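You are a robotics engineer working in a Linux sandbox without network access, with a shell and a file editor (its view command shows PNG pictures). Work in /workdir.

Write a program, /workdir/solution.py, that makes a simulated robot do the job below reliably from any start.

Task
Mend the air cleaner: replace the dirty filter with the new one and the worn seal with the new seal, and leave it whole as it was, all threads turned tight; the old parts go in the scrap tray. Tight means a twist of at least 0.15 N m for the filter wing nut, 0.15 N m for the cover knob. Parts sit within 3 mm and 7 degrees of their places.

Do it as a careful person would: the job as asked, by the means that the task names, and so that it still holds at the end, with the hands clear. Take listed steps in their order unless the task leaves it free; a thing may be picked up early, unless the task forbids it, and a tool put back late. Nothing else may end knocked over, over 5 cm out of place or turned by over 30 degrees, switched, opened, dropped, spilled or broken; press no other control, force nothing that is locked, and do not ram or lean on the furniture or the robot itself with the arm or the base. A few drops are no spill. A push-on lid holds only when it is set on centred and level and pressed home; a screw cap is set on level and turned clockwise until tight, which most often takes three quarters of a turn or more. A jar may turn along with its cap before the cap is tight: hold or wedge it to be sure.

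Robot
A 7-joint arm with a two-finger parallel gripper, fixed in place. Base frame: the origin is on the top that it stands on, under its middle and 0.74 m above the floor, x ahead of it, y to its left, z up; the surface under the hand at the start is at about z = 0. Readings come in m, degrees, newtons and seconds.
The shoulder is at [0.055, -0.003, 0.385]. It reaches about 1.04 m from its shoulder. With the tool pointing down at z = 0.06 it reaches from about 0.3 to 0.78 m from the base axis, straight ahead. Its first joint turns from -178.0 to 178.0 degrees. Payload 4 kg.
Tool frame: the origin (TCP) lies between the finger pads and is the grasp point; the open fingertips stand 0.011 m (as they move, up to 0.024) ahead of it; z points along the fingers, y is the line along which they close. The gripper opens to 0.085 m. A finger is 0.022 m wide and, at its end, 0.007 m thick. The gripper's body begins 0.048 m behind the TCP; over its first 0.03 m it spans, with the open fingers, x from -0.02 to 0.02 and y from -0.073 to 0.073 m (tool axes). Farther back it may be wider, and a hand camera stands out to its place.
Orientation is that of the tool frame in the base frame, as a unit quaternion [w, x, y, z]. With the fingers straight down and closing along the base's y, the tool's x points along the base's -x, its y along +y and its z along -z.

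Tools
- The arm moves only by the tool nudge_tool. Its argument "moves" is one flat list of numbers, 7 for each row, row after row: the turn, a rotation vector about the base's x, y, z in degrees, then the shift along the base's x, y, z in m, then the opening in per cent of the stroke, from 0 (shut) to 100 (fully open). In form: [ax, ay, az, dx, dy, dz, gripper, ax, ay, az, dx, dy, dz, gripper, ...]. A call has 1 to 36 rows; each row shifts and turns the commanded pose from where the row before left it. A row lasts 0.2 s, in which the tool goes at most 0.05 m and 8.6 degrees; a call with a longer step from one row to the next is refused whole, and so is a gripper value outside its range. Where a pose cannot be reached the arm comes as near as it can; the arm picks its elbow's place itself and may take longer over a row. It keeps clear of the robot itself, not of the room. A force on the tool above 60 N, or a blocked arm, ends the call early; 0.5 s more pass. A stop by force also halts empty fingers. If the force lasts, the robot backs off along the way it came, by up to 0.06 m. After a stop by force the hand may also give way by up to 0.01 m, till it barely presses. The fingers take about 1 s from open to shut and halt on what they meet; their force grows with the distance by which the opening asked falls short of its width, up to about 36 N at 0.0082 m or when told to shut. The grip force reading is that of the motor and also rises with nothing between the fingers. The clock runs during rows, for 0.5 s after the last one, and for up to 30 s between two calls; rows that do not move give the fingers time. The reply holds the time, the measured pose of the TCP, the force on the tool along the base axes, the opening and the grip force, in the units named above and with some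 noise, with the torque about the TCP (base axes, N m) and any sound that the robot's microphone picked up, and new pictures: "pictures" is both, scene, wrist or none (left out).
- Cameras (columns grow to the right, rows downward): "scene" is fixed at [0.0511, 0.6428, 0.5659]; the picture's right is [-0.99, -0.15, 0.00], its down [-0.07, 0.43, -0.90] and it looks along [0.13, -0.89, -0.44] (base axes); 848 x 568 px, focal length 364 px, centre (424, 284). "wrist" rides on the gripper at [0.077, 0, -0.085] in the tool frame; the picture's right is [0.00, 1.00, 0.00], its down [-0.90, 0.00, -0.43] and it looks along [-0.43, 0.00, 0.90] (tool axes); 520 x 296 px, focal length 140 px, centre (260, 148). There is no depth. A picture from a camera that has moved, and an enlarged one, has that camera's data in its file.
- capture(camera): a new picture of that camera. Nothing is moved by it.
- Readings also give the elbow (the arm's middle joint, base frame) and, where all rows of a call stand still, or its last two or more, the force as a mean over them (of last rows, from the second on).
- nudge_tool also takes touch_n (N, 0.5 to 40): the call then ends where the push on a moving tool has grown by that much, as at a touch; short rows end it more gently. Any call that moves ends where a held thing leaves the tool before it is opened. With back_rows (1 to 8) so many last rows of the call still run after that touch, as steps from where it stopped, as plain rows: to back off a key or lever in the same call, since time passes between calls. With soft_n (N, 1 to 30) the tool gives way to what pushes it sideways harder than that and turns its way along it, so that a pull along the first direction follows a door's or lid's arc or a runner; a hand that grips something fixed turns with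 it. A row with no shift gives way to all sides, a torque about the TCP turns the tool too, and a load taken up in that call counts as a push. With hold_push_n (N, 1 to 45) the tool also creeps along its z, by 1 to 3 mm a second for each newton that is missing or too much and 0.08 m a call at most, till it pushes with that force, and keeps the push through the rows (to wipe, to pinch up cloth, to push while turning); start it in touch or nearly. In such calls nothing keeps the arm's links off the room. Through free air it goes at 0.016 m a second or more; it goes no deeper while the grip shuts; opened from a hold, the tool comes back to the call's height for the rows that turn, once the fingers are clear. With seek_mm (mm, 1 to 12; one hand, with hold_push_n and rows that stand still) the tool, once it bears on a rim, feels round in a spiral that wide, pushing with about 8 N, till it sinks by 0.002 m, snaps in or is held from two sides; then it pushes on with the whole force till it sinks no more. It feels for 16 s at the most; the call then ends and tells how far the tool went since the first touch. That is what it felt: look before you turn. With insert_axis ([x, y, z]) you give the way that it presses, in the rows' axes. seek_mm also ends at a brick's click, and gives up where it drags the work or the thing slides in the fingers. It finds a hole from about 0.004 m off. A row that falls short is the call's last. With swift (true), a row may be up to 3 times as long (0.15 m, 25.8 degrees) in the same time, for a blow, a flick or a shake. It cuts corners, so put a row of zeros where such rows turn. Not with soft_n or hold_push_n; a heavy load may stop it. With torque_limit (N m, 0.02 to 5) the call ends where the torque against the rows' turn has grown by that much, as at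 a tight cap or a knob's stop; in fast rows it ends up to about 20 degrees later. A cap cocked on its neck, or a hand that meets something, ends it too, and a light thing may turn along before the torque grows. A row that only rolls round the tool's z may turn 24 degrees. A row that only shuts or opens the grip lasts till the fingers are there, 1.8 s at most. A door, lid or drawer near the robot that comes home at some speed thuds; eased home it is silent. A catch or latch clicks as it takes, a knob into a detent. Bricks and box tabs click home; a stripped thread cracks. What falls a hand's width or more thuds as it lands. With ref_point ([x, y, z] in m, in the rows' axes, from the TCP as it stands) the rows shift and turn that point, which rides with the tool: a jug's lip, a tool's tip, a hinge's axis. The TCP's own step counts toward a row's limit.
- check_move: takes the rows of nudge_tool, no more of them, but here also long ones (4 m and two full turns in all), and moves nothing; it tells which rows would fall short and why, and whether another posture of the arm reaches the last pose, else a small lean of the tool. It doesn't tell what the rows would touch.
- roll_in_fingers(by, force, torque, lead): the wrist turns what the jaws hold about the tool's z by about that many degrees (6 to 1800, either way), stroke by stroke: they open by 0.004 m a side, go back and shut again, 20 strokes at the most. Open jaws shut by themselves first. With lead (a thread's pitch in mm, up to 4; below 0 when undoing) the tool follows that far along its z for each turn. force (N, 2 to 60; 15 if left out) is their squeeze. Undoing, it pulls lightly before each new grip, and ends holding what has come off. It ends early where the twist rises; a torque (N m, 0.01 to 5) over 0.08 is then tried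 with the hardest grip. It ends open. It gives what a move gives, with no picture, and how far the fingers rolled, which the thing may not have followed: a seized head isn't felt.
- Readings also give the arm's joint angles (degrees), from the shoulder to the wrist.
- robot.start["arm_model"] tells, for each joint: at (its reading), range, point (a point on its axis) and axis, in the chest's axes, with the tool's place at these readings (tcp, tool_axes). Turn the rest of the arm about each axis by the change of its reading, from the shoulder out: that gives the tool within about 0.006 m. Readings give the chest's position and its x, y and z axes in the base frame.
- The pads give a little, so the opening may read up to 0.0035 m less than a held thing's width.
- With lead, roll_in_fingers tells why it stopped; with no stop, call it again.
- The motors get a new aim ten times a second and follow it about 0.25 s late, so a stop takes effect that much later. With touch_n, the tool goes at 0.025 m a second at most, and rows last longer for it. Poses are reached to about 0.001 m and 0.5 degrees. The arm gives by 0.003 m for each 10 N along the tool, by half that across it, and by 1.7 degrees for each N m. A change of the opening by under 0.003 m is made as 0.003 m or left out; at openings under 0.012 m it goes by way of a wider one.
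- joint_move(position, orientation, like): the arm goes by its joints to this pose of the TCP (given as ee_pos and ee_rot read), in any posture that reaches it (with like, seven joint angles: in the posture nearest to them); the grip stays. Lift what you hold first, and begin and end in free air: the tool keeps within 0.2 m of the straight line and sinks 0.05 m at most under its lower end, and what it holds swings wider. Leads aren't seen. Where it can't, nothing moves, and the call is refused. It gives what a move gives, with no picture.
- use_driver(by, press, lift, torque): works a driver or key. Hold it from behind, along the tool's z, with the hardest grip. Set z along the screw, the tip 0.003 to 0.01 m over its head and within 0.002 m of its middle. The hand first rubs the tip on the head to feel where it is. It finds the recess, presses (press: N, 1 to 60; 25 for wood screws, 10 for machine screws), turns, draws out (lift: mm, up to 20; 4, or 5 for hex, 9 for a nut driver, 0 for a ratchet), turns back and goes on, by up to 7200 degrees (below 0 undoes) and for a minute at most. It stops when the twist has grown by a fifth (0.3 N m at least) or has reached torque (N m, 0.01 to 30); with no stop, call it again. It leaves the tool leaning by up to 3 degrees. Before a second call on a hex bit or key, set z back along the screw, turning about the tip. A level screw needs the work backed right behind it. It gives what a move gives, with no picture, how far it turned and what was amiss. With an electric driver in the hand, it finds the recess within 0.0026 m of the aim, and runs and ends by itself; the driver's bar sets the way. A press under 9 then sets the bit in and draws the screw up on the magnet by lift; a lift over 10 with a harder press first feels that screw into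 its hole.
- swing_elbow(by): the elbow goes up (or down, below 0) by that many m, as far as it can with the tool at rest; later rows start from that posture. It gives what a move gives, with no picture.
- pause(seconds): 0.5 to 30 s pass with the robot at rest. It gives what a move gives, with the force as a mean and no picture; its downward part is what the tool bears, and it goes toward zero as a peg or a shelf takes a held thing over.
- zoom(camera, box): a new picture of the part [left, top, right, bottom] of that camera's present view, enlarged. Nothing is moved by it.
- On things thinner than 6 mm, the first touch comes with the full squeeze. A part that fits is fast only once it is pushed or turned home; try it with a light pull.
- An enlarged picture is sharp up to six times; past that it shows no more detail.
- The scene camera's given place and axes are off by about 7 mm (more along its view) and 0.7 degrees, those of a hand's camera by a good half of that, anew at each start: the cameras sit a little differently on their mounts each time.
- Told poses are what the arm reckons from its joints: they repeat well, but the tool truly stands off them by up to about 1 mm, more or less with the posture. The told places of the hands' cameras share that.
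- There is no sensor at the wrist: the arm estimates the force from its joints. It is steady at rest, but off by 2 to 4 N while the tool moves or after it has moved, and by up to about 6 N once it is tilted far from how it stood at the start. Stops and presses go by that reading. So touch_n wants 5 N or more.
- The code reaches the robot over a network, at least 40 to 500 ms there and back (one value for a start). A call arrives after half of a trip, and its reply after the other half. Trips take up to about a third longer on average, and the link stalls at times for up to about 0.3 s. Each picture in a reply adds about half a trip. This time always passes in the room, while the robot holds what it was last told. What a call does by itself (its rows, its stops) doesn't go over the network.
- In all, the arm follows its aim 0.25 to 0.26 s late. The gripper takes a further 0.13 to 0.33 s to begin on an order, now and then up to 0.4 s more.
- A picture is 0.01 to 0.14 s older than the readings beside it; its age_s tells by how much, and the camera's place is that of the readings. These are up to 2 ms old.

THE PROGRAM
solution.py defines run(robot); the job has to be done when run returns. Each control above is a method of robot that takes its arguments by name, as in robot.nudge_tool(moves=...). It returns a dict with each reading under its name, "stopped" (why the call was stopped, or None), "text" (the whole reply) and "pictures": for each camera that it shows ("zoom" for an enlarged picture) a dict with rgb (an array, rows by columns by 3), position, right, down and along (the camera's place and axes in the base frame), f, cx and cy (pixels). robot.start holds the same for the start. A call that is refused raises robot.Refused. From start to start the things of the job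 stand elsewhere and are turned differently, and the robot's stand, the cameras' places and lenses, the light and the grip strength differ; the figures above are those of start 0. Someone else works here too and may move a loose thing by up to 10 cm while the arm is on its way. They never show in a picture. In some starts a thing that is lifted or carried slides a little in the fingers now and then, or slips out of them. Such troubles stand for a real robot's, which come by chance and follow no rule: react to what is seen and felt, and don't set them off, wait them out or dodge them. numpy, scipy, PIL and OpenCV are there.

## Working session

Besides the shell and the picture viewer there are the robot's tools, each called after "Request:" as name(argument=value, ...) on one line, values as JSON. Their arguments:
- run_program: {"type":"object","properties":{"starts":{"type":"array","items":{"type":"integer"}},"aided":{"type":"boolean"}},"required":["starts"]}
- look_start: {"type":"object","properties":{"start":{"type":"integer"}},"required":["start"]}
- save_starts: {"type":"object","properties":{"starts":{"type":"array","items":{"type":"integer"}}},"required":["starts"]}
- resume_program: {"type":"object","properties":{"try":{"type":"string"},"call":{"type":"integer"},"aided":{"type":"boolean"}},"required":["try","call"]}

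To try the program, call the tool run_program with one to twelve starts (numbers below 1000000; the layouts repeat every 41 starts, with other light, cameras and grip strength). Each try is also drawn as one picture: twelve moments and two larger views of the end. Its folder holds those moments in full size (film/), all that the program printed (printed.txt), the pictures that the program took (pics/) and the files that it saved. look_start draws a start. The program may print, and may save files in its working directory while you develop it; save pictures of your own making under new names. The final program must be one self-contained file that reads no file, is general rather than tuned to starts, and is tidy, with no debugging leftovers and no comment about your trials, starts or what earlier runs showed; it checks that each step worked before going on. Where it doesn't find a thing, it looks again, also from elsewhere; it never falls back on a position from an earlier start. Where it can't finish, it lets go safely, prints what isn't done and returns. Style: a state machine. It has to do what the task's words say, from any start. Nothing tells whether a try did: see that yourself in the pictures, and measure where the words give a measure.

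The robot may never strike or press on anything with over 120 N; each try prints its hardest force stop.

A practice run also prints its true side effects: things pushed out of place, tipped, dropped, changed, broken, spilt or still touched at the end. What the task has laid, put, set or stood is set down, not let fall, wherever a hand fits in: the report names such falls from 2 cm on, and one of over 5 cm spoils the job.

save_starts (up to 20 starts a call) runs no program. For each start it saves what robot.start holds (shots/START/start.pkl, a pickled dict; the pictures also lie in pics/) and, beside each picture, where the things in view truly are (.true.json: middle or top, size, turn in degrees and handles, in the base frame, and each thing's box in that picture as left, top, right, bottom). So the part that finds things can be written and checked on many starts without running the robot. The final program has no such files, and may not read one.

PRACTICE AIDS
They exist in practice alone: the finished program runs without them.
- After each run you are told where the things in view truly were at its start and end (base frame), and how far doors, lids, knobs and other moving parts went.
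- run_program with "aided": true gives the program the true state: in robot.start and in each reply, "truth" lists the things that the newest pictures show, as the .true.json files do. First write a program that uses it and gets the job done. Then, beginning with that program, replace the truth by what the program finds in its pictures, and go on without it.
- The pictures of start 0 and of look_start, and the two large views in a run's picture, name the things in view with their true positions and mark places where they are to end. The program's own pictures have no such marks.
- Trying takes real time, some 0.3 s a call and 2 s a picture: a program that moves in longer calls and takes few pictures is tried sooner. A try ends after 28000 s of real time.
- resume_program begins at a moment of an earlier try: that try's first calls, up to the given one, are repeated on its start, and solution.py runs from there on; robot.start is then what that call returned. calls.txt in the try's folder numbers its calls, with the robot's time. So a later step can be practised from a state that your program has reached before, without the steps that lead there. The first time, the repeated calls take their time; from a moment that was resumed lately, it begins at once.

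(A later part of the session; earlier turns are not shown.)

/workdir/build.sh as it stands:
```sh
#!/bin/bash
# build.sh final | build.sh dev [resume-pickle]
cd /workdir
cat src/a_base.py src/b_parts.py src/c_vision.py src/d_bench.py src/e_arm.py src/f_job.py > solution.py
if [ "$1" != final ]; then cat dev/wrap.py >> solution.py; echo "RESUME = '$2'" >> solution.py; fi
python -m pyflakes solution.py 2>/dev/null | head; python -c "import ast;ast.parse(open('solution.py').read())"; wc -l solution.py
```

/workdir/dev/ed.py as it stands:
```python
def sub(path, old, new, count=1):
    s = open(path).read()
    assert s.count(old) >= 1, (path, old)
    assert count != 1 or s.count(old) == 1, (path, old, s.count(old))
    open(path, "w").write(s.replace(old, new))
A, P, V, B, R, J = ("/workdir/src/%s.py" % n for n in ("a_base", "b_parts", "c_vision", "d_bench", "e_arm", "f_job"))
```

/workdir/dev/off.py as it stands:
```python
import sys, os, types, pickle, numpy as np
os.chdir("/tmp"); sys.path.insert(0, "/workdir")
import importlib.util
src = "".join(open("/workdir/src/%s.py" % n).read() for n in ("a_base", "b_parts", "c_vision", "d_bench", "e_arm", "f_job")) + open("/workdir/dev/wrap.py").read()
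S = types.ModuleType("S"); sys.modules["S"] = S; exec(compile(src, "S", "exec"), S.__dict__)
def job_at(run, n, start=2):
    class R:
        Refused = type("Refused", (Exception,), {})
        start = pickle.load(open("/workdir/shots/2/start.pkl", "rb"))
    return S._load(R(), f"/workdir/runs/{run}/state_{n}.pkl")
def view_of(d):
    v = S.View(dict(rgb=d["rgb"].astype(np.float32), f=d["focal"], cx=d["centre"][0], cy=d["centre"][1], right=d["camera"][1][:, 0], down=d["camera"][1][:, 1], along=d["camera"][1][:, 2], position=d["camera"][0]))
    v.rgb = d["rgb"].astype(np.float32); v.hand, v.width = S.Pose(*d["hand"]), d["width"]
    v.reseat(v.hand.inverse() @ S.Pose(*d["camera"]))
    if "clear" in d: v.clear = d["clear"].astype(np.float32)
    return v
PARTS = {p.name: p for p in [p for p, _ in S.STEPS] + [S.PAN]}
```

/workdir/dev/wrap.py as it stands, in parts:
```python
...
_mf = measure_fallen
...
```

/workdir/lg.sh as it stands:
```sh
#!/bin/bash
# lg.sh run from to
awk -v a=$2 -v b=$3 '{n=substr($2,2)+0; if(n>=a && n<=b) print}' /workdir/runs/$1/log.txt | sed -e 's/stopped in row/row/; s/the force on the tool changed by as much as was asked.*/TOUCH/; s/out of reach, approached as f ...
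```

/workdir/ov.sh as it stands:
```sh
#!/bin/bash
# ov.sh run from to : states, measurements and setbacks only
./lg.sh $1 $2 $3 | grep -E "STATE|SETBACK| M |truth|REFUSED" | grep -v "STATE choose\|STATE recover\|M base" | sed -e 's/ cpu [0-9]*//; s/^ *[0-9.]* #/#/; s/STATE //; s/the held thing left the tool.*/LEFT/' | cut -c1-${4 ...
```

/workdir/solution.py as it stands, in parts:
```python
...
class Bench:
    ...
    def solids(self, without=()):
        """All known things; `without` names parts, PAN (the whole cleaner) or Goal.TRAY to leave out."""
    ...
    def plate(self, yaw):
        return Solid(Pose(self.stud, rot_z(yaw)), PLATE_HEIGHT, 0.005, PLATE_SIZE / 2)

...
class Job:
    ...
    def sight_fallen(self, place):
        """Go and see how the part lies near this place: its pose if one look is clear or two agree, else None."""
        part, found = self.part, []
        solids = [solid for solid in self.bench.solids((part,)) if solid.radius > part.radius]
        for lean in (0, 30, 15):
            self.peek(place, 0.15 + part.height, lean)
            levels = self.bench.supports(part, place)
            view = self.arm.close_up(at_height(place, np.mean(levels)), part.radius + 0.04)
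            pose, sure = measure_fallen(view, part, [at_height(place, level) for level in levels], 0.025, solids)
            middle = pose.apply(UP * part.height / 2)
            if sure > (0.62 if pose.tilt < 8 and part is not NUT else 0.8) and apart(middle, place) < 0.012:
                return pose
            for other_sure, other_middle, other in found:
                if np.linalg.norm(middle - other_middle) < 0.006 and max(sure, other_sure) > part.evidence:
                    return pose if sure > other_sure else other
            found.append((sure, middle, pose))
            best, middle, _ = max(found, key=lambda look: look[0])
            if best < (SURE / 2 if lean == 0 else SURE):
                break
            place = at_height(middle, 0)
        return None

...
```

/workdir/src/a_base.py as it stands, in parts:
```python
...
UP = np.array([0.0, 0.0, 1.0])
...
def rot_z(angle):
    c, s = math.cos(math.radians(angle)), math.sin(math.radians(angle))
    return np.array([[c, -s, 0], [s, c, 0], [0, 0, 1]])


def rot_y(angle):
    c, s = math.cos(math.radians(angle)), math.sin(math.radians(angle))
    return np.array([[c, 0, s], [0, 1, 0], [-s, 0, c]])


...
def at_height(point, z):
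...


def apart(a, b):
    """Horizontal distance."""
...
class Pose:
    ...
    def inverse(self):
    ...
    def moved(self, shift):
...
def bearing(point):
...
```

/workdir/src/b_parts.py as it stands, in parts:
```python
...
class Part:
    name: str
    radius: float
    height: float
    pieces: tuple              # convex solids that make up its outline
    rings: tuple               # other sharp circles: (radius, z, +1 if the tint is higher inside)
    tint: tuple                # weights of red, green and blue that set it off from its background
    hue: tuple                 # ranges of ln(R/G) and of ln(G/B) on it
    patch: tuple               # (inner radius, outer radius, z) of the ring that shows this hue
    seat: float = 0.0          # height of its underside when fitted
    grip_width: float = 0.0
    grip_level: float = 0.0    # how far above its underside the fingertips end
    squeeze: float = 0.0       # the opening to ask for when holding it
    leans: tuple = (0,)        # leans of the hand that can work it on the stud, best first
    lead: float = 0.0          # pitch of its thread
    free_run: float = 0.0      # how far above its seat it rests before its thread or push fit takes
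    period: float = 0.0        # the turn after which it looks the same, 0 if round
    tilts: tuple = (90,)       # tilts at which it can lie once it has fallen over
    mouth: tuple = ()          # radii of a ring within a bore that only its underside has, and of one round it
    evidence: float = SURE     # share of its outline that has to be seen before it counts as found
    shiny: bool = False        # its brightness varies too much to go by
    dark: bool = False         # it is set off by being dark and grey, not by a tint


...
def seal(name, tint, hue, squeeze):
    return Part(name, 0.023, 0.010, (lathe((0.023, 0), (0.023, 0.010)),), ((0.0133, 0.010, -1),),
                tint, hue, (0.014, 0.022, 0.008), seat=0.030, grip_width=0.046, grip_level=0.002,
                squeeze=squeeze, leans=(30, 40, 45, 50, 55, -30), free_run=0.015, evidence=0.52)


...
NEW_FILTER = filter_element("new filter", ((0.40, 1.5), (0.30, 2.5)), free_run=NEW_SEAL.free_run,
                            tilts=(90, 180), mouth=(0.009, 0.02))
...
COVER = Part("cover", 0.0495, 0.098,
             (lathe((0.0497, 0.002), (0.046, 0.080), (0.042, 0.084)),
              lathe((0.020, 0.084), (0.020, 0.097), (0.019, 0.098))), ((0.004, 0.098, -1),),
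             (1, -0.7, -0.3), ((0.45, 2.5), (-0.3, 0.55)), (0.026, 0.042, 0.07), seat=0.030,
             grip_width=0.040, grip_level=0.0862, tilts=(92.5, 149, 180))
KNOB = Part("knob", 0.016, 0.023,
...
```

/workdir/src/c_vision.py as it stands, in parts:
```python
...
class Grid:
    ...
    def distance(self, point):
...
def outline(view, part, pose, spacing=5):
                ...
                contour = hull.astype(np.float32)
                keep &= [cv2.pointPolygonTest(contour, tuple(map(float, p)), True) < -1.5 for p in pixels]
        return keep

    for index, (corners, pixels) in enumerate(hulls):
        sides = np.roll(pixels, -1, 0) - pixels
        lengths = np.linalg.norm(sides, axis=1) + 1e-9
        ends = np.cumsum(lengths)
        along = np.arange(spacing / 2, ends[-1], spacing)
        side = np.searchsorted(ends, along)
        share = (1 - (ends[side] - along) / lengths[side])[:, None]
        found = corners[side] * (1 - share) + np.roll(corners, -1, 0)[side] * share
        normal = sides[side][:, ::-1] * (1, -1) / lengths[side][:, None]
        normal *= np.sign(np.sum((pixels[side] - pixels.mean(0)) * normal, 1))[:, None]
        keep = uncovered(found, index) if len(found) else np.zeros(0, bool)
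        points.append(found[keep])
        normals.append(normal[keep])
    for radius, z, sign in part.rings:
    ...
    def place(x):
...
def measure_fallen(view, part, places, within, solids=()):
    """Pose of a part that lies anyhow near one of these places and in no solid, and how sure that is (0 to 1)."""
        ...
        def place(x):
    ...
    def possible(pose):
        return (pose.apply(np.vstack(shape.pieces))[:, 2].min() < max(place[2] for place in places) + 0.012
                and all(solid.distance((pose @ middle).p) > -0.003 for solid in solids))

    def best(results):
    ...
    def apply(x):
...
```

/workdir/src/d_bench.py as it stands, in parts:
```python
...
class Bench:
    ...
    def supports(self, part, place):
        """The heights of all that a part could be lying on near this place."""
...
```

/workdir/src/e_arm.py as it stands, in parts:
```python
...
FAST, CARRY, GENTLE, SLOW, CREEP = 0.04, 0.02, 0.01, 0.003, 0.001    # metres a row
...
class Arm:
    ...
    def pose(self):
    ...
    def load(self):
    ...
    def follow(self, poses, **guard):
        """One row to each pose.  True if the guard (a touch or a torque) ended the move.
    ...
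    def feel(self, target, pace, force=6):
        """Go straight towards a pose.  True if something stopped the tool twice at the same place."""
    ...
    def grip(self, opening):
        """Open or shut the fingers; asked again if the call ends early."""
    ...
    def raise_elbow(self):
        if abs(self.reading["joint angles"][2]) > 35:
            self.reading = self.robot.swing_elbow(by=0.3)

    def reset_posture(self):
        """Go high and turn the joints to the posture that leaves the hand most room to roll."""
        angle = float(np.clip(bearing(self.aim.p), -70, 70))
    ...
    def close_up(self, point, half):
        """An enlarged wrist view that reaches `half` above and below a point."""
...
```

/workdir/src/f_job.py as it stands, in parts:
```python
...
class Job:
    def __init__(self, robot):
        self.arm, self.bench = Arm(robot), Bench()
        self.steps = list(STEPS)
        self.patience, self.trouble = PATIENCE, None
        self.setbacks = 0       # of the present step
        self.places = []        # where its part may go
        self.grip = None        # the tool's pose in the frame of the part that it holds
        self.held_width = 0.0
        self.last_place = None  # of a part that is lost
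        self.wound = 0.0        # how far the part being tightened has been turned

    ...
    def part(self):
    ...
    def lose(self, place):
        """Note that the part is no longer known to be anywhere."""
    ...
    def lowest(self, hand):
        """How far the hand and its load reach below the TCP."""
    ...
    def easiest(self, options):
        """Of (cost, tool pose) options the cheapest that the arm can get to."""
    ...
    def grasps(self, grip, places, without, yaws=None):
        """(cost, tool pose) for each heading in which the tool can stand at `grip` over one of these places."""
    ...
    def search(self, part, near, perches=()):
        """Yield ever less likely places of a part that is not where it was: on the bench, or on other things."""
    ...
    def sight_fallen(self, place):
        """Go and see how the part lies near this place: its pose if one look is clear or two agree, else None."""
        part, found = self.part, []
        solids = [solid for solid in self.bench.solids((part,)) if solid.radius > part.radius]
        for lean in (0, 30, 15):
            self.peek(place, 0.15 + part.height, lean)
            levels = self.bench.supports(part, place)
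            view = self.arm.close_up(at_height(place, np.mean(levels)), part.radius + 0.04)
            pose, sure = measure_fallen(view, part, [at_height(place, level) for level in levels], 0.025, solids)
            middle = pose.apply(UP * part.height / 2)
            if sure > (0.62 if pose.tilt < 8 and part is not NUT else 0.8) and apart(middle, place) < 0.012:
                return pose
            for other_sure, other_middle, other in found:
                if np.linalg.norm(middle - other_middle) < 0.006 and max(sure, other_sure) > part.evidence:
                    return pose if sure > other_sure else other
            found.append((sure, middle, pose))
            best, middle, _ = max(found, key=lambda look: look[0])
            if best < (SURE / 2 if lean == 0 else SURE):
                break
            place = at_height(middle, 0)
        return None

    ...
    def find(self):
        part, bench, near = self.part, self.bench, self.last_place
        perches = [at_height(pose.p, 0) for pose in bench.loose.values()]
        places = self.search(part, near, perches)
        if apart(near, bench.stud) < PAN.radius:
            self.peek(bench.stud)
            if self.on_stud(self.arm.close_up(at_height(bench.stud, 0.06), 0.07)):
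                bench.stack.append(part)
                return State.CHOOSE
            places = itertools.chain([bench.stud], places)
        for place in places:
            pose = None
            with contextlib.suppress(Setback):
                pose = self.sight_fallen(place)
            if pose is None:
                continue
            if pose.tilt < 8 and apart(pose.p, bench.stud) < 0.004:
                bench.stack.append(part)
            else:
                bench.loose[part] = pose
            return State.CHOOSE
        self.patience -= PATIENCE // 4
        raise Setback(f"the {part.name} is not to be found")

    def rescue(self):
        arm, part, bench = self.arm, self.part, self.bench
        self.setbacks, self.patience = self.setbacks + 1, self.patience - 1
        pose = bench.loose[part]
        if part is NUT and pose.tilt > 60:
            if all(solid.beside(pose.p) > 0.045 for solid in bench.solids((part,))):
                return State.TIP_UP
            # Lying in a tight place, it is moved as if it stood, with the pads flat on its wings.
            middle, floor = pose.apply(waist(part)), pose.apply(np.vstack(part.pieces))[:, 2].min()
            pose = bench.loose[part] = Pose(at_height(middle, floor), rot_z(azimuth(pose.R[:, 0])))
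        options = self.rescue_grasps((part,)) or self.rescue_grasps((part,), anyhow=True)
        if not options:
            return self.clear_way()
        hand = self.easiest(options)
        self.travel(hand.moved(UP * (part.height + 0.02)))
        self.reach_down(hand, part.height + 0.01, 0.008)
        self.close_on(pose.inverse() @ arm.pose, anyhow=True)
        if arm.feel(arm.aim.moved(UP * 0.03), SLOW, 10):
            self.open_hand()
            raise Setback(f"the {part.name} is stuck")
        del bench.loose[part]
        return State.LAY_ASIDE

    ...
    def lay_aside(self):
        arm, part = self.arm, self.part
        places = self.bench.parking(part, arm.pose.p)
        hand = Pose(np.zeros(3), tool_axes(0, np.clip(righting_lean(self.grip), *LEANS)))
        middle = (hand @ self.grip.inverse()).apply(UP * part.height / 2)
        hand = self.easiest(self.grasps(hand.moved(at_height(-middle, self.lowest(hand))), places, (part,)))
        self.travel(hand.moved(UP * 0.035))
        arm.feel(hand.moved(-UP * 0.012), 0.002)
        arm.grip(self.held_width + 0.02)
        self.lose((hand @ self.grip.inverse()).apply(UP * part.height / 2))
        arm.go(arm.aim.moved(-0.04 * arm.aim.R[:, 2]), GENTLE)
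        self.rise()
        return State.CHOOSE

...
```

View /workdir/view/a.jpg

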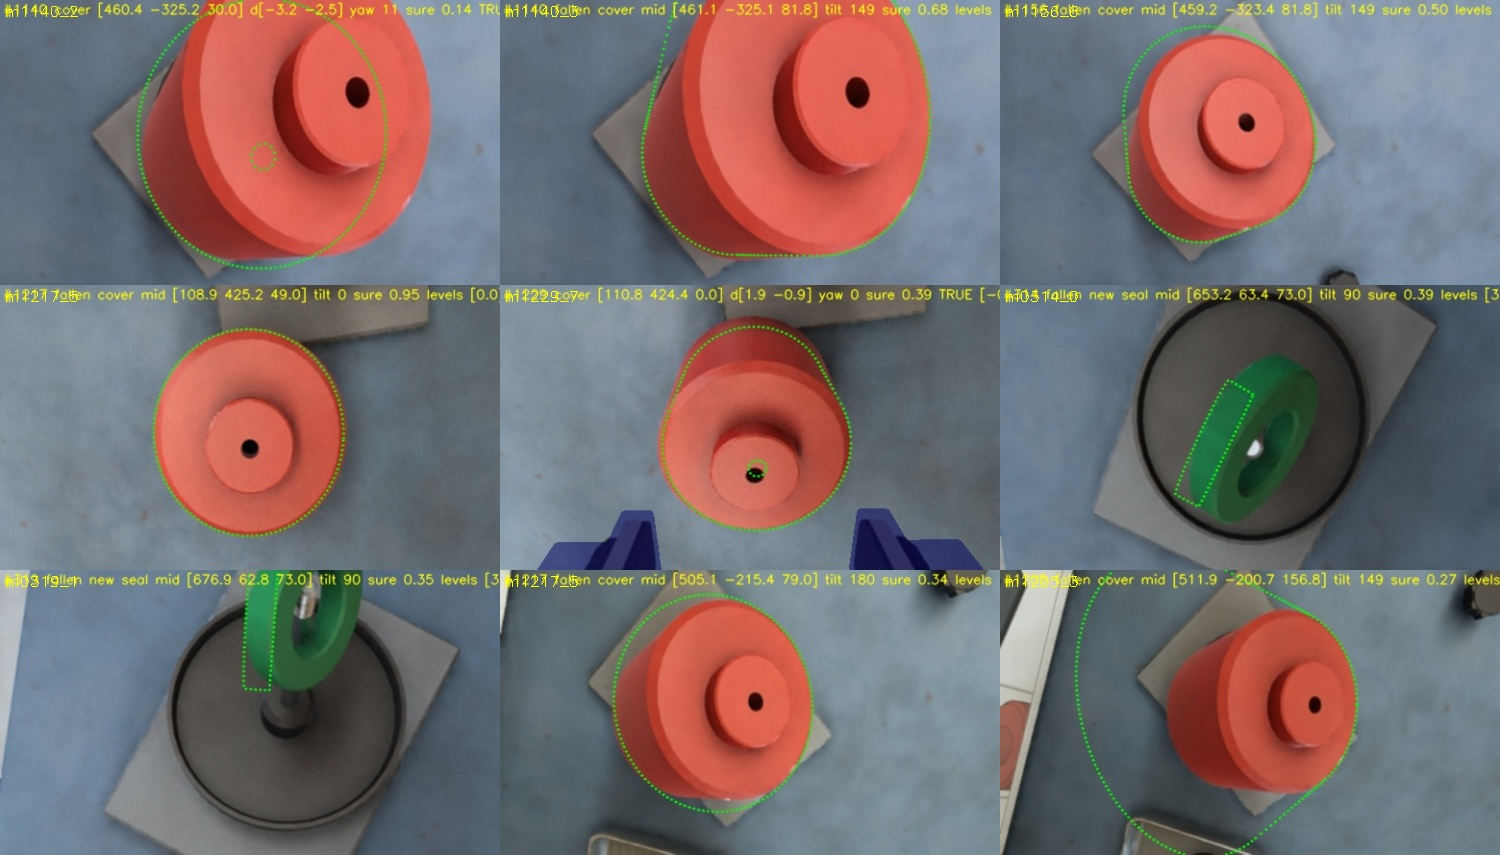

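```bash
cd /workdir; ./ov.sh 054_start230 0 9000 150 | grep -c "rescue\|tip_up"; ./ov.sh 054_start230 0 9000 110 | grep -B1 -A1 SETBACK | grep -v "^--" | tail -42 | head -24; echo; python - <<'E'
import glob,re,collections
seen=set()
for f in sorted(glob.glob('/workdir/runs/*/log.txt')):
    L=open(f).read().splitlines(); st=None; k=0
    for i,l in enumerate(L):
        m=re.search(r'STATE (\w+) ([a-z ]+) cpu',l)
        if m: st=m.groups(); k=0
        if ' . nudge' in l: k+=1
        if 'left the tool' in l and 'FORCED' not in l and ' . nudge' in l and st and st[0] in('fit','set_down','lift_off','pick_up','lay_aside','rescue'):
            w=float(re.search(r' w ([\d.]+)',l).group(1))
            nxt=' '.join(L[i+1:i+5])
            if 'SETBACK' not in nxt: continue
            key=(f.split('_start')[1].split('/')[0],st,k)
            if key in seen: continue
            seen.add(key); print(f.split('/')[3],st,'call',k,re.search(r'row \d+',l) and re.search(r'row \d+',l).group(0), re.search(r'nudge \d+',l).group(0))
E
```

```text
15
#503 M fallen new filter mid [162.7 550.0 73.7] tilt 12 sure 0.48 levels [40.0 55.0] TRUE [-0.7 -3.0 2.3] tilt
#503 SETBACK press Setback the new filter is not to be seen on the cleaner
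#504 truth [0.162, 0.547, 0.076] 3 [0.05, 0.101] stud [0.1627 0.5483 0. ]
#540 fit wing nut
#544 SETBACK fit Setback the fingers have lost their hold
#545 truth [0.106, 0.521, 0.017] 0 [0.008, 0.025] stud [0.163 0.5485 0. ]
#575 rescue wing nut
#582 SETBACK rescue Setback there is no room to take the wing nut
#583 truth [0.106, 0.521, 0.017] 0 [0.008, 0.025] stud [0.1635 0.548 0. ]
#606 rescue wing nut
#613 SETBACK rescue Setback there is no room to take the wing nut
#614 truth [0.106, 0.521, 0.017] 0 [0.008, 0.025] stud [0.1633 0.5486 0. ]
#632 rescue wing nut
#639 SETBACK rescue Setback there is no room to take the wing nut
#640 truth [0.106, 0.521, 0.017] 0 [0.008, 0.025] stud [0.1636 0.5482 0. ]
#715 fit wing nut
#719 SETBACK fit Setback the fingers have lost their hold
#720 truth [0.23, 0.391, 0.009] 90 [-0.007, 0.025] stud [0.1599 0.5496 0. ]
#775 fit wing nut
#779 SETBACK fit Setback the fingers have lost their hold
#780 truth [0.204, 0.464, 0.009] 90 [-0.007, 0.025] stud [0.1596 0.5496 0. ]
#894 M fallen wing nut mid [213.5 815.9 12.5] tilt 0 sure 0.00 levels [4.0 14.0] TRUE [-9.5 -351.9 -3.5] tilt 
#894 SETBACK find Setback the wing nut is not to be found
#895 truth [0.204, 0.464, 0.009] 90 [-0.007, 0.025] stud [0.1596 0.5496 0. ]

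040_start3 ('lift_off', 'cover') call 10 row 5 nudge 27
040_start36 ('lay_aside', 'new seal') call 3 row 12 nudge 18
040_start8 ('fit', 'wing nut') call 10 row 1 nudge 1
040_start8 ('rescue', 'wing nut') call 7 row 8 nudge 13
040_start8 ('rescue', 'wing nut') call 9 row 7 nudge 13
040_start8 ('rescue', 'wing nut') call 8 row 8 nudge 13
042_start12 ('lift_off', 'worn seal') call 12 row 8 nudge 9
042_start12 ('lift_off', 'worn seal') call 8 row 9 nudge 9
042_start18 ('set_down', 'cover') call 4 row 7 nudge 7
042_start21 ('lift_off', 'worn seal') call 11 row 1 nudge 27
042_start22 ('fit', 'new filter') call 1 row 9 nudge 10
045_start33 ('set_down', 'cover') call 1 row 21 nudge 21
045_start33 ('fit', 'new seal') call 1 row 5 nudge 10
045_start34 ('lay_aside', 'new seal') call 1 row 4 nudge 10
045_start37 ('pick_up', 'new seal') call 11 row 3 nudge 5
045_start37 ('pick_up', 'new seal') call 7 row 1 nudge 1
045_start37 ('pick_up', 'new seal') call 8 row 1 nudge 1
045_start37 ('rescue', 'new seal') call 8 row 1 nudge 1
045_start37 ('rescue', 'new seal') call 9 row 1 nudge 1
045_start4 ('lay_aside', 'knob') call 3 row 10 nudge 11
045_start4 ('set_down', 'worn seal') call 3 row 11 nudge 11
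045_start40 ('rescue', 'cover') call 8 row 7 nudge 13
045_start40 ('rescue', 'cover') call 14 row 5 nudge 13
046_start84 ('set_down', 'cover') call 3 row 9 nudge 9
046_start93 ('set_down', 'wing nut') call 2 row 22 nudge 22
046_start93 ('pick_up', 'new filter') call 9 row 5 nudge 5
047_start27 ('rescue', 'cover') call 6 row 2 nudge 14
048_start200 ('lift_off', 'cover') call 9 row 15 nudge 15
048_start202 ('lift_off', 'cover') call 11 row 9 nudge 24
048_start202 ('fit', 'wing nut') call 1 row 4 nudge 4
048_start202 ('fit', 'cover') call 2 row 4 nudge 14
048_start203 ('set_down', 'wing nut') call 2 row 15 nudge 22
048_start203 ('rescue', 'wing nut') call 10 row 6 nudge 12
048_start203 ('rescue', 'wing nut') call 8 row 3 nudge 13
048_start203 ('rescue', 'wing nut') call 9 row 8 nudge 12
054_start224 ('lay_aside', 'wing nut') call 4 row 21 nudge 26
054_start226 ('pick_up', 'new seal') call 9 row 4 nudge 4
054_start230 ('fit', 'new seal') call 7 row 10 nudge 34
054_start230 ('lay_aside', 'wing nut') call 1 row 6 nudge 7
054_start230 ('lay_aside', 'wing nut') call 2 row 10 nudge 10
```

```bash
cd /workdir; ./ov.sh 054_start230 440 715 130 | cut -c1-130
```

```text
#440 M new seal [162.0 547.6 30.0] d[-0.8 -0.2] yaw 5 sure 0.28 TRUE [1.0 0.4 13.0] tilt 2
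#440 M new seal [163.5 548.1 45.0] d[0.7 0.2] yaw 39 sure 0.67 TRUE [-0.5 -0.1 -2.0] tilt 2
#440 check new seal
#442 M new seal [162.3 546.5 30.0] d[-0.8 -1.7] yaw 1 sure 0.28 TRUE [0.7 1.5 13.0] tilt 2
#442 M new seal [163.5 548.2 45.0] d[0.4 -0.0] yaw 38 sure 0.67 TRUE [-0.5 -0.2 -2.0] tilt 2
#442 look_ahead new filter
#445 pick_up new filter
#451 M new filter [297.8 427.1 0.0] d[1.6 -1.9] yaw 1 sure 0.97 TRUE [-0.8 -0.1 0.0] tilt 0
#456 M held new filter d[-0.2 -0.2 -0.0] pitch -0.0 sure 1.00 TRUE [-0.8 -0.2 -0.2] tilt 0
#456 fit new filter
#461 SETBACK fit Setback the fingers have lost their hold
#462 truth [0.208, 0.384, 0.024] 0 [0.0, 0.048] stud [0.1631 0.5478 0. ]
#463 find new filter
#469 M spot new filter [208.1 383.4] 1.95 [349.5 390.6] 0.16 [150.1 118.7] 0.08 TRUE [0.208, 0.384, 0.024]
#474 M fallen new filter mid [208.3 384.7 24.0] tilt 0 sure 0.96 levels [0.0] TRUE [-0.3 -0.7 0.0] tilt 0
#474 look_ahead new filter
#478 pick_up new filter
#484 M new filter [208.1 384.9 0.0] d[-0.2 0.2] yaw 2 sure 0.94 TRUE [-0.1 -0.9 0.0] tilt 0
#489 M held new filter d[-0.1 -0.3 0.0] pitch 0.0 sure 0.91 TRUE [-1.3 -0.2 0.1] tilt 0
#489 fit new filter
#494 SETBACK fit Setback the fingers have lost their hold
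#495 truth [0.162, 0.547, 0.076] 3 [0.05, 0.101] stud [0.1633 0.5479 0. ]
#496 find new filter
#501 M new filter [162.4 544.6 40.0] d[-0.9 -3.3] yaw 2 sure 0.27 TRUE [-0.4 2.4 12.0] tilt 3
#501 M new filter [162.9 547.7 55.0] d[-0.3 -0.3] yaw -0 sure 0.00 TRUE [-0.9 -0.7 -3.0] tilt 3
#501 M fallen new filter mid [162.5 548.2 75.6] tilt 2 sure 0.97 levels [40.0 55.0] TRUE [-0.5 -1.2 0.4] tilt 3
#501 press new filter
#503 M new filter [162.1 544.5 40.0] d[-0.5 -3.8] yaw 1 sure 0.27 TRUE [-0.1 2.5 12.0] tilt 3
#503 M new filter [162.8 547.6 55.0] d[0.1 -0.7] yaw 26 sure 0.00 TRUE [-0.8 -0.6 -3.0] tilt 3
#503 M fallen new filter mid [162.7 550.0 73.7] tilt 12 sure 0.48 levels [40.0 55.0] TRUE [-0.7 -3.0 2.3] tilt 3
#503 SETBACK press Setback the new filter is not to be seen on the cleaner
#504 truth [0.162, 0.547, 0.076] 3 [0.05, 0.101] stud [0.1627 0.5483 0. ]
#505 find new filter
#509 M new filter [161.5 544.5 40.0] d[-1.2 -3.8] yaw -1 sure 0.25 TRUE [0.5 2.5 12.0] tilt 3
#509 M new filter [163.0 547.2 55.0] d[0.4 -1.1] yaw -23 sure 0.00 TRUE [-1.0 -0.2 -3.0] tilt 3
#509 M fallen new filter mid [162.6 547.6 75.7] tilt 2 sure 0.95 levels [40.0 55.0] TRUE [-0.6 -0.6 0.3] tilt 3
#509 press new filter
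#511 M new filter [162.8 544.1 40.0] d[-0.2 -4.1] yaw 1 sure 0.24 TRUE [-0.8 2.9 12.0] tilt 3
#511 M new filter [163.0 547.2 55.0] d[0.0 -1.0] yaw -23 sure 0.00 TRUE [-1.0 -0.2 -3.0] tilt 3
#511 M fallen new filter mid [162.6 547.8 75.7] tilt 2 sure 0.95 levels [40.0 55.0] TRUE [-0.6 -0.8 0.3] tilt 3
#523 check new filter
#528 M new filter [162.4 549.2 40.0] d[-0.6 0.7] yaw -1 sure 0.94 TRUE [-0.4 -0.2 0.0] tilt 0
#528 M new filter [162.6 549.5 55.0] d[-0.4 1.0] yaw 21 sure 0.00 TRUE [-0.6 -0.5 -15.0] tilt 0
#528 look_ahead wing nut
#530 pick_up wing nut
#535 M wing nut [0.2 440.2 0.0] d[-0.4 -0.0] yaw 75 sure 0.65 TRUE [-0.2 -0.2 0.5] tilt 0
#540 M held wing nut d[0.3 -0.2 -0.0] pitch -0.0 sure 0.69 TRUE [-0.2 -0.6 0.2] tilt 0
#540 fit wing nut
#544 SETBACK fit Setback the fingers have lost their hold
#545 truth [0.106, 0.521, 0.017] 0 [0.008, 0.025] stud [0.163 0.5485 0. ]
#546 find wing nut
#551 M wing nut [158.2 551.5 88.0] d[-4.8 3.1] yaw 68 sure 0.00 TRUE [-52.2 -30.5 -79.5] tilt 0
#551 M wing nut [157.4 548.8 95.0] d[-5.6 0.4] yaw 72 sure 0.00 TRUE [-51.4 -27.8 -86.5] tilt 0
#551 M fallen wing nut mid [158.2 551.5 96.5] tilt 0 sure 0.00 levels [88.0 95.0] TRUE [-52.2 -30.5 -79.5] tilt 0
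#554 M fallen wing nut mid [157.1 547.3 96.5] tilt 0 sure 0.00 levels [88.0] TRUE [-51.1 -26.3 -79.5] tilt 0
#559 M spot wing nut [107.7 520.7] 0.96 [365.2 603.2] 0.66 [365.2 400.7] 0.53 TRUE [0.106, 0.521, 0.017]
#564 M fallen wing nut mid [106.4 520.7 8.5] tilt 0 sure 0.70 levels [0.0 8.0 30.0] TRUE [-0.4 0.3 8.5] tilt 0
#568 M fallen wing nut mid [106.2 523.1 8.5] tilt 0 sure 0.63 levels [0.0 8.0 30.0] TRUE [-0.2 -2.1 8.5] tilt 0
#568 look_ahead wing nut
#574 pick_up wing nut
#575 rescue wing nut
#582 SETBACK rescue Setback there is no room to take the wing nut
#583 truth [0.106, 0.521, 0.017] 0 [0.008, 0.025] stud [0.1635 0.548 0. ]
#584 find wing nut
#588 M spot wing nut [108.9 520.7] 0.99 [-141.1 620.7] 0.86 [-141.1 540.7] 0.72 TRUE [0.106, 0.521, 0.017]
#591 M fallen wing nut mid [106.3 521.0 8.5] tilt 0 sure 0.72 levels [0.0 8.0 30.0] TRUE [-0.3 0.0 8.5] tilt 0
#596 M fallen wing nut mid [106.8 521.6 15.5] tilt 10 sure 0.78 levels [0.0 8.0 30.0] TRUE [-0.8 -0.6 1.5] tilt 0
#600 M fallen wing nut mid [106.7 523.0 8.5] tilt 0 sure 0.65 levels [0.0 8.0 30.0] TRUE [-0.7 -2.0 8.5] tilt 0
#600 look_ahead wing nut
#605 pick_up wing nut
#606 rescue wing nut
#613 SETBACK rescue Setback there is no room to take the wing nut
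#614 truth [0.106, 0.521, 0.017] 0 [0.008, 0.025] stud [0.1633 0.5486 0. ]
#615 find wing nut
#619 M spot wing nut [108.8 521.0] 1.00 [-141.2 621.0] 0.78 [-141.2 691.0] 0.56 TRUE [0.106, 0.521, 0.017]
#622 M fallen wing nut mid [106.6 521.0 8.5] tilt 0 sure 0.72 levels [0.0 8.0 30.0] TRUE [-0.6 0.0 8.5] tilt 0
#626 M fallen wing nut mid [106.0 523.1 8.5] tilt 0 sure 0.60 levels [0.0 8.0 30.0] TRUE [-0.0 -2.1 8.5] tilt 0
#626 look_ahead wing nut
#631 pick_up wing nut
#632 rescue wing nut
#639 SETBACK rescue Setback there is no room to take the wing nut
#640 truth [0.106, 0.521, 0.017] 0 [0.008, 0.025] stud [0.1636 0.5482 0. ]
#641 find wing nut
#645 M spot wing nut [109.1 521.0] 1.00 [-140.9 621.0] 0.93 [-140.9 691.0] 0.90 TRUE [0.106, 0.521, 0.017]
#649 M fallen wing nut mid [106.5 521.3 16.5] tilt 0 sure 0.74 levels [0.0 8.0 30.0] TRUE [-0.5 -0.3 0.5] tilt 0
#654 M fallen wing nut mid [106.0 523.5 8.5] tilt 0 sure 0.68 levels [0.0 8.0 30.0] TRUE [-0.0 -2.5 8.5] tilt 0
#658 M fallen wing nut mid [106.7 523.1 8.5] tilt 0 sure 0.67 levels [0.0 8.0 30.0] TRUE [-0.7 -2.1 8.5] tilt 0
#658 look_ahead wing nut
#663 pick_up wing nut
#664 rescue wing nut
#676 lay_aside wing nut
#687 find wing nut
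#692 M spot wing nut [235.0 312.5] 1.96 [360.0 412.5] 0.51 [395.0 402.5] 0.31 TRUE [0.233, 0.312, 0.009]
#696 M fallen wing nut mid [232.6 312.2 8.5] tilt 0 sure 0.63 levels [0.0] TRUE [0.4 -0.2 0.5] tilt 0
#700 M fallen wing nut mid [234.1 312.3 8.5] tilt 0 sure 0.68 levels [0.0] TRUE [-1.1 -0.3 0.5] tilt 0
#700 look_ahead wing nut
#703 pick_up wing nut
#709 M wing nut [233.3 312.5 0.0] d[-0.9 0.2] yaw -27 sure 0.69 TRUE [-0.3 -0.5 0.5] tilt 0
#715 M held wing nut d[-0.3 -0.2 0.0] pitch -0.0 sure 0.56 TRUE [-0.1 0.2 0.7] tilt 0
#715 fit wing nut
```

```bash
cd /workdir; ./ov.sh 054_start230 779 960 130 | cut -c1-130
```

```text
#779 SETBACK fit Setback the fingers have lost their hold
#780 truth [0.204, 0.464, 0.009] 90 [-0.007, 0.025] stud [0.1596 0.5496 0. ]
#781 find wing nut
#785 M wing nut [164.2 547.2 88.0] d[4.7 -2.4] yaw -80 sure 0.00 TRUE [39.8 -83.2 -87.5] tilt 90
#785 M wing nut [164.4 546.6 95.0] d[4.8 -3.0] yaw 73 sure 0.00 TRUE [39.6 -82.6 -94.5] tilt 90
#785 M fallen wing nut mid [164.2 547.2 96.5] tilt 0 sure 0.00 levels [88.0 95.0] TRUE [39.8 -83.2 -87.5] tilt 90
#787 M fallen wing nut mid [135.6 520.1 96.5] tilt 0 sure 0.00 levels [88.0] TRUE [68.4 -56.1 -87.5] tilt 90
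#792 M spot wing nut [209.5 455.9] 1.18 [424.5 375.9] 1.05 [389.5 385.9] 0.47 TRUE [0.204, 0.464, 0.009]
#797 M fallen wing nut mid [204.0 464.6 9.5] tilt 90 sure 0.65 levels [0.0 8.0] TRUE [0.0 -0.6 -0.5] tilt 90
#806 M fallen wing nut mid [418.2 397.2 8.5] tilt 0 sure 0.00 levels [0.0] TRUE [-214.2 66.8 0.5] tilt 90
#811 M fallen wing nut mid [406.5 386.1 8.5] tilt 0 sure 0.00 levels [0.0] TRUE [-202.5 77.9 0.5] tilt 90
#824 M spot wing nut [202.5 465.0] 0.94 [575.0 372.5] 0.49 [682.5 382.5] 0.44 TRUE [0.204, 0.464, 0.009]
#828 M fallen wing nut mid [597.5 380.0 8.5] tilt 0 sure 0.00 levels [0.0] TRUE [-393.5 84.0 0.5] tilt 90
#833 M fallen wing nut mid [704.5 400.9 9.5] tilt 90 sure 0.19 levels [0.0] TRUE [-500.5 63.1 -0.5] tilt 90
#838 M fallen wing nut mid [718.1 210.3 8.5] tilt 0 sure 0.25 levels [0.0] TRUE [-514.1 253.7 0.5] tilt 90
#842 M fallen wing nut mid [721.5 229.3 8.5] tilt 180 sure 0.32 levels [0.0] TRUE [-517.5 234.7 0.5] tilt 90
#862 M spot wing nut [202.5 465.0] 0.91 [415.0 890.0] 0.62 [520.0 902.5] 0.58 TRUE [0.204, 0.464, 0.009]
#867 M fallen wing nut mid [422.7 884.6 8.5] tilt 0 sure 0.00 levels [0.0] TRUE [-218.7 -420.6 0.5] tilt 90
#872 M fallen wing nut mid [545.8 894.0 8.5] tilt 0 sure 0.00 levels [0.0] TRUE [-341.8 -430.0 0.5] tilt 90
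#878 M fallen wing nut mid [560.0 380.0 8.5] tilt 0 sure 0.00 levels [0.0] TRUE [-356.0 84.0 0.5] tilt 90
#884 M fallen wing nut mid [20.5 534.3 8.5] tilt 0 sure 0.00 levels [0.0 23.0] TRUE [183.5 -70.3 0.5] tilt 90
#887 M fallen wing nut mid [89.9 326.0 92.5] tilt 0 sure 0.00 levels [84.0 98.0] TRUE [114.1 138.0 -83.5] tilt 90
#891 M fallen wing nut mid [226.0 779.6 60.5] tilt 0 sure 0.00 levels [52.0] TRUE [-22.0 -315.6 -51.5] tilt 90
#894 M fallen wing nut mid [213.5 815.9 12.5] tilt 0 sure 0.00 levels [4.0 14.0] TRUE [-9.5 -351.9 -3.5] tilt 90
#894 SETBACK find Setback the wing nut is not to be found
#895 truth [0.204, 0.464, 0.009] 90 [-0.007, 0.025] stud [0.1596 0.5496 0. ]
#896 find wing nut
#900 M wing nut [164.3 546.3 88.0] d[4.7 -3.3] yaw 71 sure 0.00 TRUE [39.7 -82.3 -87.5] tilt 90
#900 M wing nut [154.3 552.1 95.0] d[-5.2 2.5] yaw 67 sure 0.00 TRUE [49.7 -88.1 -94.5] tilt 90
#900 M fallen wing nut mid [164.3 546.3 96.5] tilt 0 sure 0.00 levels [88.0 95.0] TRUE [39.7 -82.3 -87.5] tilt 90
#902 M fallen wing nut mid [134.7 523.5 96.5] tilt 0 sure 0.00 levels [88.0] TRUE [69.3 -59.5 -87.5] tilt 90
#906 M spot wing nut [209.5 455.9] 1.18 [429.5 388.4] 0.54 [369.5 415.9] 0.42 TRUE [0.204, 0.464, 0.009]
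#910 M fallen wing nut mid [205.1 463.9 17.5] tilt 90 sure 0.65 levels [0.0 8.0] TRUE [-1.1 0.1 -8.5] tilt 90
#915 M fallen wing nut mid [207.0 461.2 17.5] tilt 90 sure 0.61 levels [0.0 8.0] TRUE [-3.0 2.8 -8.5] tilt 90
#915 rescue wing nut
#926 lay_aside wing nut
#929 SETBACK lay_aside Setback the fingers have lost their hold
#930 truth [0.171, 0.426, 0.007] 131 [-0.006, 0.02] stud [0.1596 0.5496 0. ]
#932 find wing nut
#936 M spot wing nut [175.5 428.9] 1.96 [448.0 393.9] 0.52 [413.0 401.4] 0.43 TRUE [0.171, 0.426, 0.007]
#940 M fallen wing nut mid [173.3 429.0 8.5] tilt 180 sure 0.35 levels [0.0] TRUE [-2.3 -3.0 -1.5] tilt 131
#944 M fallen wing nut mid [172.8 426.2 6.9] tilt 131 sure 0.46 levels [0.0] TRUE [-1.8 -0.2 0.1] tilt 131
#944 rescue wing nut
#954 lay_aside wing nut
#958 SETBACK lay_aside Setback the fingers have lost their hold
#959 truth [0.214, 0.279, 0.007] 131 [-0.006, 0.02] stud [0.1596 0.5496 0. ]
```

```bash
cd /workdir; ./lg.sh 054_start230 793 803 | cut -c1-190; cat dev/t_f.py; cat dev/ed.py
```

```text
1322.3 #793 P [191.2 390.1 184.3] rel 0 lean 0 cost 0.00
1324.1 #794 n 5 [191.6 389.7 275.4] yaw 71.9 lean -0.1 F [0.8, 2.1, -0.6] T -0.07 w 59.3 ff 0 j -1 1 53 0 
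1325.7 #795 n 5 [191.6 389.9 183.0] yaw 71.9 lean -0.1 F [-0.1, 1.3, 0.3] T 0.02 w 59.3 ff 0 j 0 0 37 0 
1326.9 #796 n 3 [190.7 390.8 184.3] yaw 71.9 lean -0.1 F [0.5, 1.3, 0.0] T -0.01 w 59.3 ff 0 j 0 0 37 0 
1326.9 #797 M fallen wing nut mid [204.0 464.6 9.5] tilt 90 sure 0.65 levels [0.0 8.0] TRUE [0.0 -0.6 -0.5] tilt 90
1326.9 #798 P [231.8 356.1 187.2] rel 39 lean 30 cost 0.15
1332.6 #799 n 12 [231.6 356.9 207.2] yaw 102.7 lean 29.7 F [-0.2, 1.8, -1.4] T -0.17 w 59.3 ff 0 j -45 -8 4 62 
1333.7 #800 n 3 [232.1 356.4 187.6] yaw 102.7 lean 29.8 F [-0.5, 2.4, 1.3] T -0.13 w 59.3 ff 0 j -43 -7 0 63 
1338.1 #801 . swing 0 {'by': 0.3} [220.0 342.3 179.1] yaw 103.9 lean 27.5 F [1.9, 3.1, -0.1] T 0.07 w 59.3 ff 0 j -26 -72 11 127 oor 
1338.1 #802 P [405.8 288.9 186.4] rel 36 lean 15 cost 0.55
1339.4 #803 n 3 [232.2 356.1 208.3] yaw 102.8 lean 30.1 F [-0.5, 3.9, -1.7] T -0.35 w 59.3 ff 0 j -18 -75 17 129 
from off import *
import glob, re
def one(f, show=True):
    d=pickle.load(open(f,"rb")); v=view_of(d); part=PARTS[d["part"]]
    pose,sure=S._mf(v,part,d["places"],0.025)
    t=d["truth"]; mid=pose.apply(S.UP*part.height/2)
    return "%s %s tilt %.0f sure %.2f err %.1f true %s"%(f.split("runs/")[1],part.name,pose.tilt,sure,np.linalg.norm(np.array(t["centre"])-mid)*1e3,t.get("tilt"))
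if __name__=="__main__":
    from multiprocessing import Pool
    fs=[f for a in sys.argv[1:] for f in sorted(glob.glob("/workdir/runs/"+a))]
    with Pool(os.cpu_count()) as p:
        for r in p.map(one,fs): print(r)
def sub(path, old, new, count=1):
    s = open(path).read()
    assert s.count(old) >= 1, (path, old)
    assert count != 1 or s.count(old) == 1, (path, old, s.count(old))
    open(path, "w").write(s.replace(old, new))
A, P, V, B, R, J = ("/workdir/src/%s.py" % n for n in ("a_base", "b_parts", "c_vision", "d_bench", "e_arm", "f_job"))
```

```bash
cd /workdir; cp -r src dev/src_v5; python - <<'E'
import glob,re,numpy as np
n=0;big=[]
for f in sorted(glob.glob('/workdir/runs/0[45]*/log.txt')):
    prev=None
    for l in open(f):
        m=re.search(r' \. (\w+) \d+ .*?\[(-?[\d.]+) (-?[\d.]+) (-?[\d.]+)\] yaw',l)
        if not m: continue
        p=np.array([float(x) for x in m.groups()[1:]])
        if m.group(1)=='swing' and prev is not None:
            n+=1; d=np.linalg.norm(p-prev)
            if d>3: big.append((f.split('/')[3],l.split()[1],round(d,1)))
        prev=p
print(n,big)
E
cat > dev/p12.py <<'E'
from ed import *
sub(R, """            self.reading = self.robot.swing_elbow(by=0.3)
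""", """            self.reading = self.robot.swing_elbow(by=0.3)
            if np.linalg.norm(self.pose.p - self.aim.p) > 0.003:
                self.follow([self.aim] * 3)
""")
sub(P, "tilts=(92.5, 149, 180))", "tilts=(28, 92.5, 149, 180))")
sub(V, """        along = np.arange(spacing / 2, ends[-1], spacing)
""", """        along = np.arange(spacing / 2, ends[-1], max(spacing, ends[-1] / 1000))
""")
E
cd dev; python p12.py; python t_f.py "054_start224/fallen_11[4-7]*" "054_start226/fallen_12[0-2]*"
```

```text
871 [('054_start230', '#801', np.float64(20.4)), ('054_start232', '#1348', np.float64(31.6))]
054_start224/fallen_1140.pkl cover tilt 28 sure 0.78 err 1.6 true 27
054_start224/fallen_1143.pkl cover tilt 28 sure 0.29 err 60.3 true 27
054_start224/fallen_1147.pkl cover tilt 28 sure 0.24 err 77.6 true 27
054_start224/fallen_1156.pkl cover tilt 28 sure 0.89 err 1.9 true 27
054_start224/fallen_1167.pkl cover tilt 28 sure 0.86 err 1.5 true 27
054_start224/fallen_1170.pkl cover tilt 28 sure 0.31 err 60.3 true 27
054_start224/fallen_1174.pkl cover tilt 28 sure 0.24 err 78.0 true 27
054_start226/fallen_1202.pkl cover tilt 28 sure 0.96 err 2.2 true 29
054_start226/fallen_1205.pkl cover tilt 28 sure 0.29 err 59.3 true 29
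054_start226/fallen_1209.pkl cover tilt 149 sure 0.25 err 48.7 true 29
054_start226/fallen_1217.pkl cover tilt 28 sure 0.89 err 2.3 true 29
054_start226/fallen_1226.pkl cover tilt 28 sure 0.98 err 2.2 true 29
054_start226/fallen_1229.pkl cover tilt 93 sure 0.29 err 41.2 true 29
```

```bash
cd /workdir/dev; cat > t_h.py <<'E'
from off import *
import glob, dataclasses
for f in sorted(glob.glob("/workdir/runs/054_start234/fallen_3[123]*.pkl")):
    d=pickle.load(open(f,"rb")); v=view_of(d); part=PARTS[d["part"]]
    for lev in (0.09,0.10):
        pl=list(d["places"])+[S.at_height(d["places"][0],lev)]
        pose,sure=S._mf(v,part,pl,0.025)
        t=d["truth"]; mid=pose.apply(S.UP*part.height/2)
        print(f[-14:],lev,"tilt %.0f sure %.2f"%(pose.tilt,sure),(np.array(t["centre"])-mid).round(4),t.get("tilt"))
E
python t_h.py
```

```text
fallen_312.pkl 0.09 tilt 90 sure 0.35 [ 0.006  -0.0162  0.057 ] 64
fallen_312.pkl 0.1 tilt 90 sure 0.35 [ 0.006  -0.0162  0.057 ] 64
fallen_314.pkl 0.09 tilt 90 sure 0.33 [ 0.0084 -0.0177  0.072 ] 64
fallen_314.pkl 0.1 tilt 65 sure 0.78 [-0.0003  0.0003  0.002 ] 64
fallen_319.pkl 0.09 tilt 90 sure 0.44 [-0.0081 -0.0093  0.012 ] 64
fallen_319.pkl 0.1 tilt 90 sure 0.38 [-0.0042 -0.0088  0.002 ] 64
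fallen_327.pkl 0.09 tilt 90 sure 0.34 [-0.0029 -0.0147  0.072 ] 64
fallen_327.pkl 0.1 tilt 90 sure 0.34 [-0.0029 -0.0147  0.072 ] 64
fallen_332.pkl 0.09 tilt 90 sure 0.38 [-0.0078 -0.0088  0.012 ] 64
fallen_332.pkl 0.1 tilt 90 sure 0.40 [-0.0035 -0.0084  0.002 ] 64
```

```bash
cd /workdir; cat > dev/p13.py <<'E'
from ed import *
sub(P, "tilts=(28, 92.5, 149, 180))", "tilts=(92.5, 149, 180), snag=(0.030, 28))")
sub(P, """    mouth: tuple = () """, """    snag: tuple = ()           # height of its lowest point, and its tilt, where it can catch askew on the stud
    mouth: tuple = () """)
sub(P, "free_run=0.015, evidence=0.52)", "free_run=0.015, snag=(0.1, 64), evidence=0.52)")
sub(J, """            levels = self.bench.supports(part, place)
            view = self.arm.close_up(at_height(place, np.mean(levels)), part.radius + 0.04)
            pose, sure = measure_fallen(view, part, [at_height(place, level) for level in levels], 0.025, solids)
""", """            model, levels = part, self.bench.supports(part, place)
            if part.snag and apart(place, self.bench.stud) < 0.035:
                model = dataclasses.replace(part, tilts=(*part.tilts, part.snag[1]))
                levels = np.union1d(levels, part.snag[0])
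            view = self.arm.close_up(at_height(place, np.mean(levels)), part.radius + 0.04)
            pose, sure = measure_fallen(view, model, [at_height(place, level) for level in levels], 0.025, solids)
""")
sub(J, """        if arm.feel(arm.aim.moved(UP * 0.03), SLOW, 10):
""", """        if arm.feel(arm.aim.moved(0.03 * (pose.R[:, 2] if part is COVER and pose.tilt < 45 else UP)), SLOW, 10):
""")
sub(J, """        middle = (hand @ self.grip.inverse()).apply(UP * part.height / 2)
        hand = self.easiest(self.grasps(hand.moved(at_height(-middle, self.lowest(hand))), places, (part,)))
""", """        load = hand @ self.grip.inverse()
        options = self.grasps(hand.moved(at_height(-load.apply(UP * part.height / 2), self.lowest(hand))),
                              places, (part,))
        # A part that stays tipped goes across the arm's reach, where the hand can lean either way to take it.
        hand = self.easiest([(cost + 3 * (load.tilt > 45) * (hand.R[:, 1] @ rot_z(bearing(hand.p))[:, 1]) ** 2, hand)
                             for cost, hand in options])
""")
sub(J, """        self.lose((hand @ self.grip.inverse()).apply(UP * part.height / 2))
""", """        load = hand @ self.grip.inverse()
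        self.lose(load.apply(UP * part.height / 2))
        self.laid_axis = load.R[:, 2]
""")
sub(J, """        self.wound = 0.0        # how far""", """        self.laid_axis = UP     # the way that the top of the part last laid aside pointed
        self.wound = 0.0        # how far""")
sub(J, """            if pose.tilt < 8 and apart(pose.p, bench.stud) < 0.004:
""", """            if part is NEW_FILTER and 60 < pose.tilt < 120 and pose.R[:2, 2] @ self.laid_axis[:2] < 0:
                pose = pose @ Pose(UP * part.height, rot_y(180))    # its two ends look alike from the side
            if pose.tilt < 8 and apart(pose.p, bench.stud) < 0.004:
""")
sub(V, """        return (pose.apply(np.vstack(shape.pieces))[:, 2].min() < max(place[2] for place in places) + 0.012
                and all(solid.distance((pose @ middle).p) > -0.003 for solid in solids))
""", """        foot = at_height((pose @ middle).p, pose.apply(np.vstack(shape.pieces))[:, 2].min())
        return foot[2] < max(place[2] for place in places) + 0.012 and all(
            solid.distance((pose @ middle).p) > -0.003 and (pose.tilt > 8 or solid.distance(foot) > -0.007)
            for solid in solids)
""")
E
cd dev; python p13.py; cd ..; for s in 224 234 232; do ls runs/054_start$s | grep state_ | sed 's/state_//; s/.pkl//' | sort -n | tr '\n' ' ' | cut -c1-600; echo; done
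```

```text
34 113 141 221 254 289 308 317 344 353 379 388 410 414 432 451 464 489 502 531 545 568 581 603 617 645 653 664 676 697 708 723 740 756 770 791 805 825 844 871 883 916 974 994 1014 1038 1050 1072 1079 1105 1114 1136 1162 1271 1381 

33 110 139 217 250 284 308 415 

33 110 142 219 253 288 311 325 350 358 379 395 416 430 454 468 494 504 526 547 570 579 598 612 634 642 671 680 703 716 740 759 781 790 812 825 845 856 882 891 914 923 947 965 991 1009 1029 1039 1061 1075 1097 1105 1128 1138 1162 1178 1197 1207 1229 1246 1267 1279 1299 1309 1335 1344 1375 1388 1409 1418 1440 1453 1472 1484 1506 1520 1542 1552 1571 1588 1608 1619 1640 1656 1677 1685 1705 1718 1740 1749 1769 1781 1802 1811 1833 1849 1871 1883 1904 1916 1938 1947 1972 1992 2014 2028 2050 2059 2080 2093 2114 2127 2149 2158 2182 2195 2216 2225 2248 2262 2287 2296 2321 2329 2349 2364 2383 2393 2413 2
```

```bash
cd /workdir; grep -h "M plate" runs/04[5-8]*/log.txt runs/054*/log.txt | awk '{d=($5-$7+270)%180-90; printf "%d ", d}'; echo
```

```text
1 -1 -1 -1 1 1 0 1 0 -2 -1 -1 1 1 1 1 -1 0 0 0 0 -1 -1 3 3 -1 -2 -1 1 -1 1 1 -1 -2 -1 3 -2 -1 0 -1 1 
```

```bash
cd /workdir; cat > dev/p14.py <<'E'
from ed import *
sub(J, """        solids = [solid for solid in self.bench.solids((part,)) if solid.radius > part.radius]
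""", """        solids = [solid for solid in self.bench.solids((part,)) if solid.radius > part.radius]
        solids.append(self.bench.plate(self.bench.plate_yaw))
""")
E
cd dev; python p14.py; cd ..; ./build.sh dev /workdir/runs/054_start224/state_1136.pkl; echo "PATIENCE = 10" >> solution.py; sed -n '1134,1138p' runs/054_start224/calls.txt | cut -c1-150
```

```text
2172 solution.py
1134 2038.5 s pause
1135 2038.7 s capture
1136 2040.8 s nudge_tool
1137 2041.0 s check_move
1138 2042.7 s nudge_tool
```

Request:
resume_program(try="054_start224", call=1136, aided=true)

```text
start 224: the program ran to its end; ended at 2361 s after 165 calls; force stops 0; side effects: none; picture: runs/055_start224/film.png
truly, at the start (base frame, m): air cleaner base middle [0.463, -0.324, 0.069], turned -93.0 degrees; new seal middle [0.448, -0.537, 0.005], turned 76.0 degrees; new filter middle [0.621, -0.421, 0.024], turned -177.0 degrees; air cleaner cover middle [0.463, -0.324, 0.079], turned -93.0 degrees; cover knob middle [0.463, -0.324, 0.139], turned -93.0 degrees; scrap tray top [0.29, -0.12, 0.004], turned -45.0 degrees
truly, at the end (base frame, m): air cleaner base middle [0.463, -0.322, 0.069], turned -94.0 degrees; air cleaner cover middle [0.463, -0.321, 0.079], turned 65.0 degrees; cover knob middle [0.463, -0.322, 0.139], turned 46.0 degrees; dirty filter middle [0.337, -0.137, 0.028], turned -66.0 degrees; worn seal middle [0.255, -0.12, 0.009], turned -11.0 degrees; scrap tray top [0.29, -0.12, 0.004], turned -45.0 degrees; scrap tray middle [0.29, -0.12, 0.015], turned -45.0 degrees; air cleaner leaflet middle [0.642, -0.075, 0.133], turned -59.0 degrees
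The air cleaner is mended.
```

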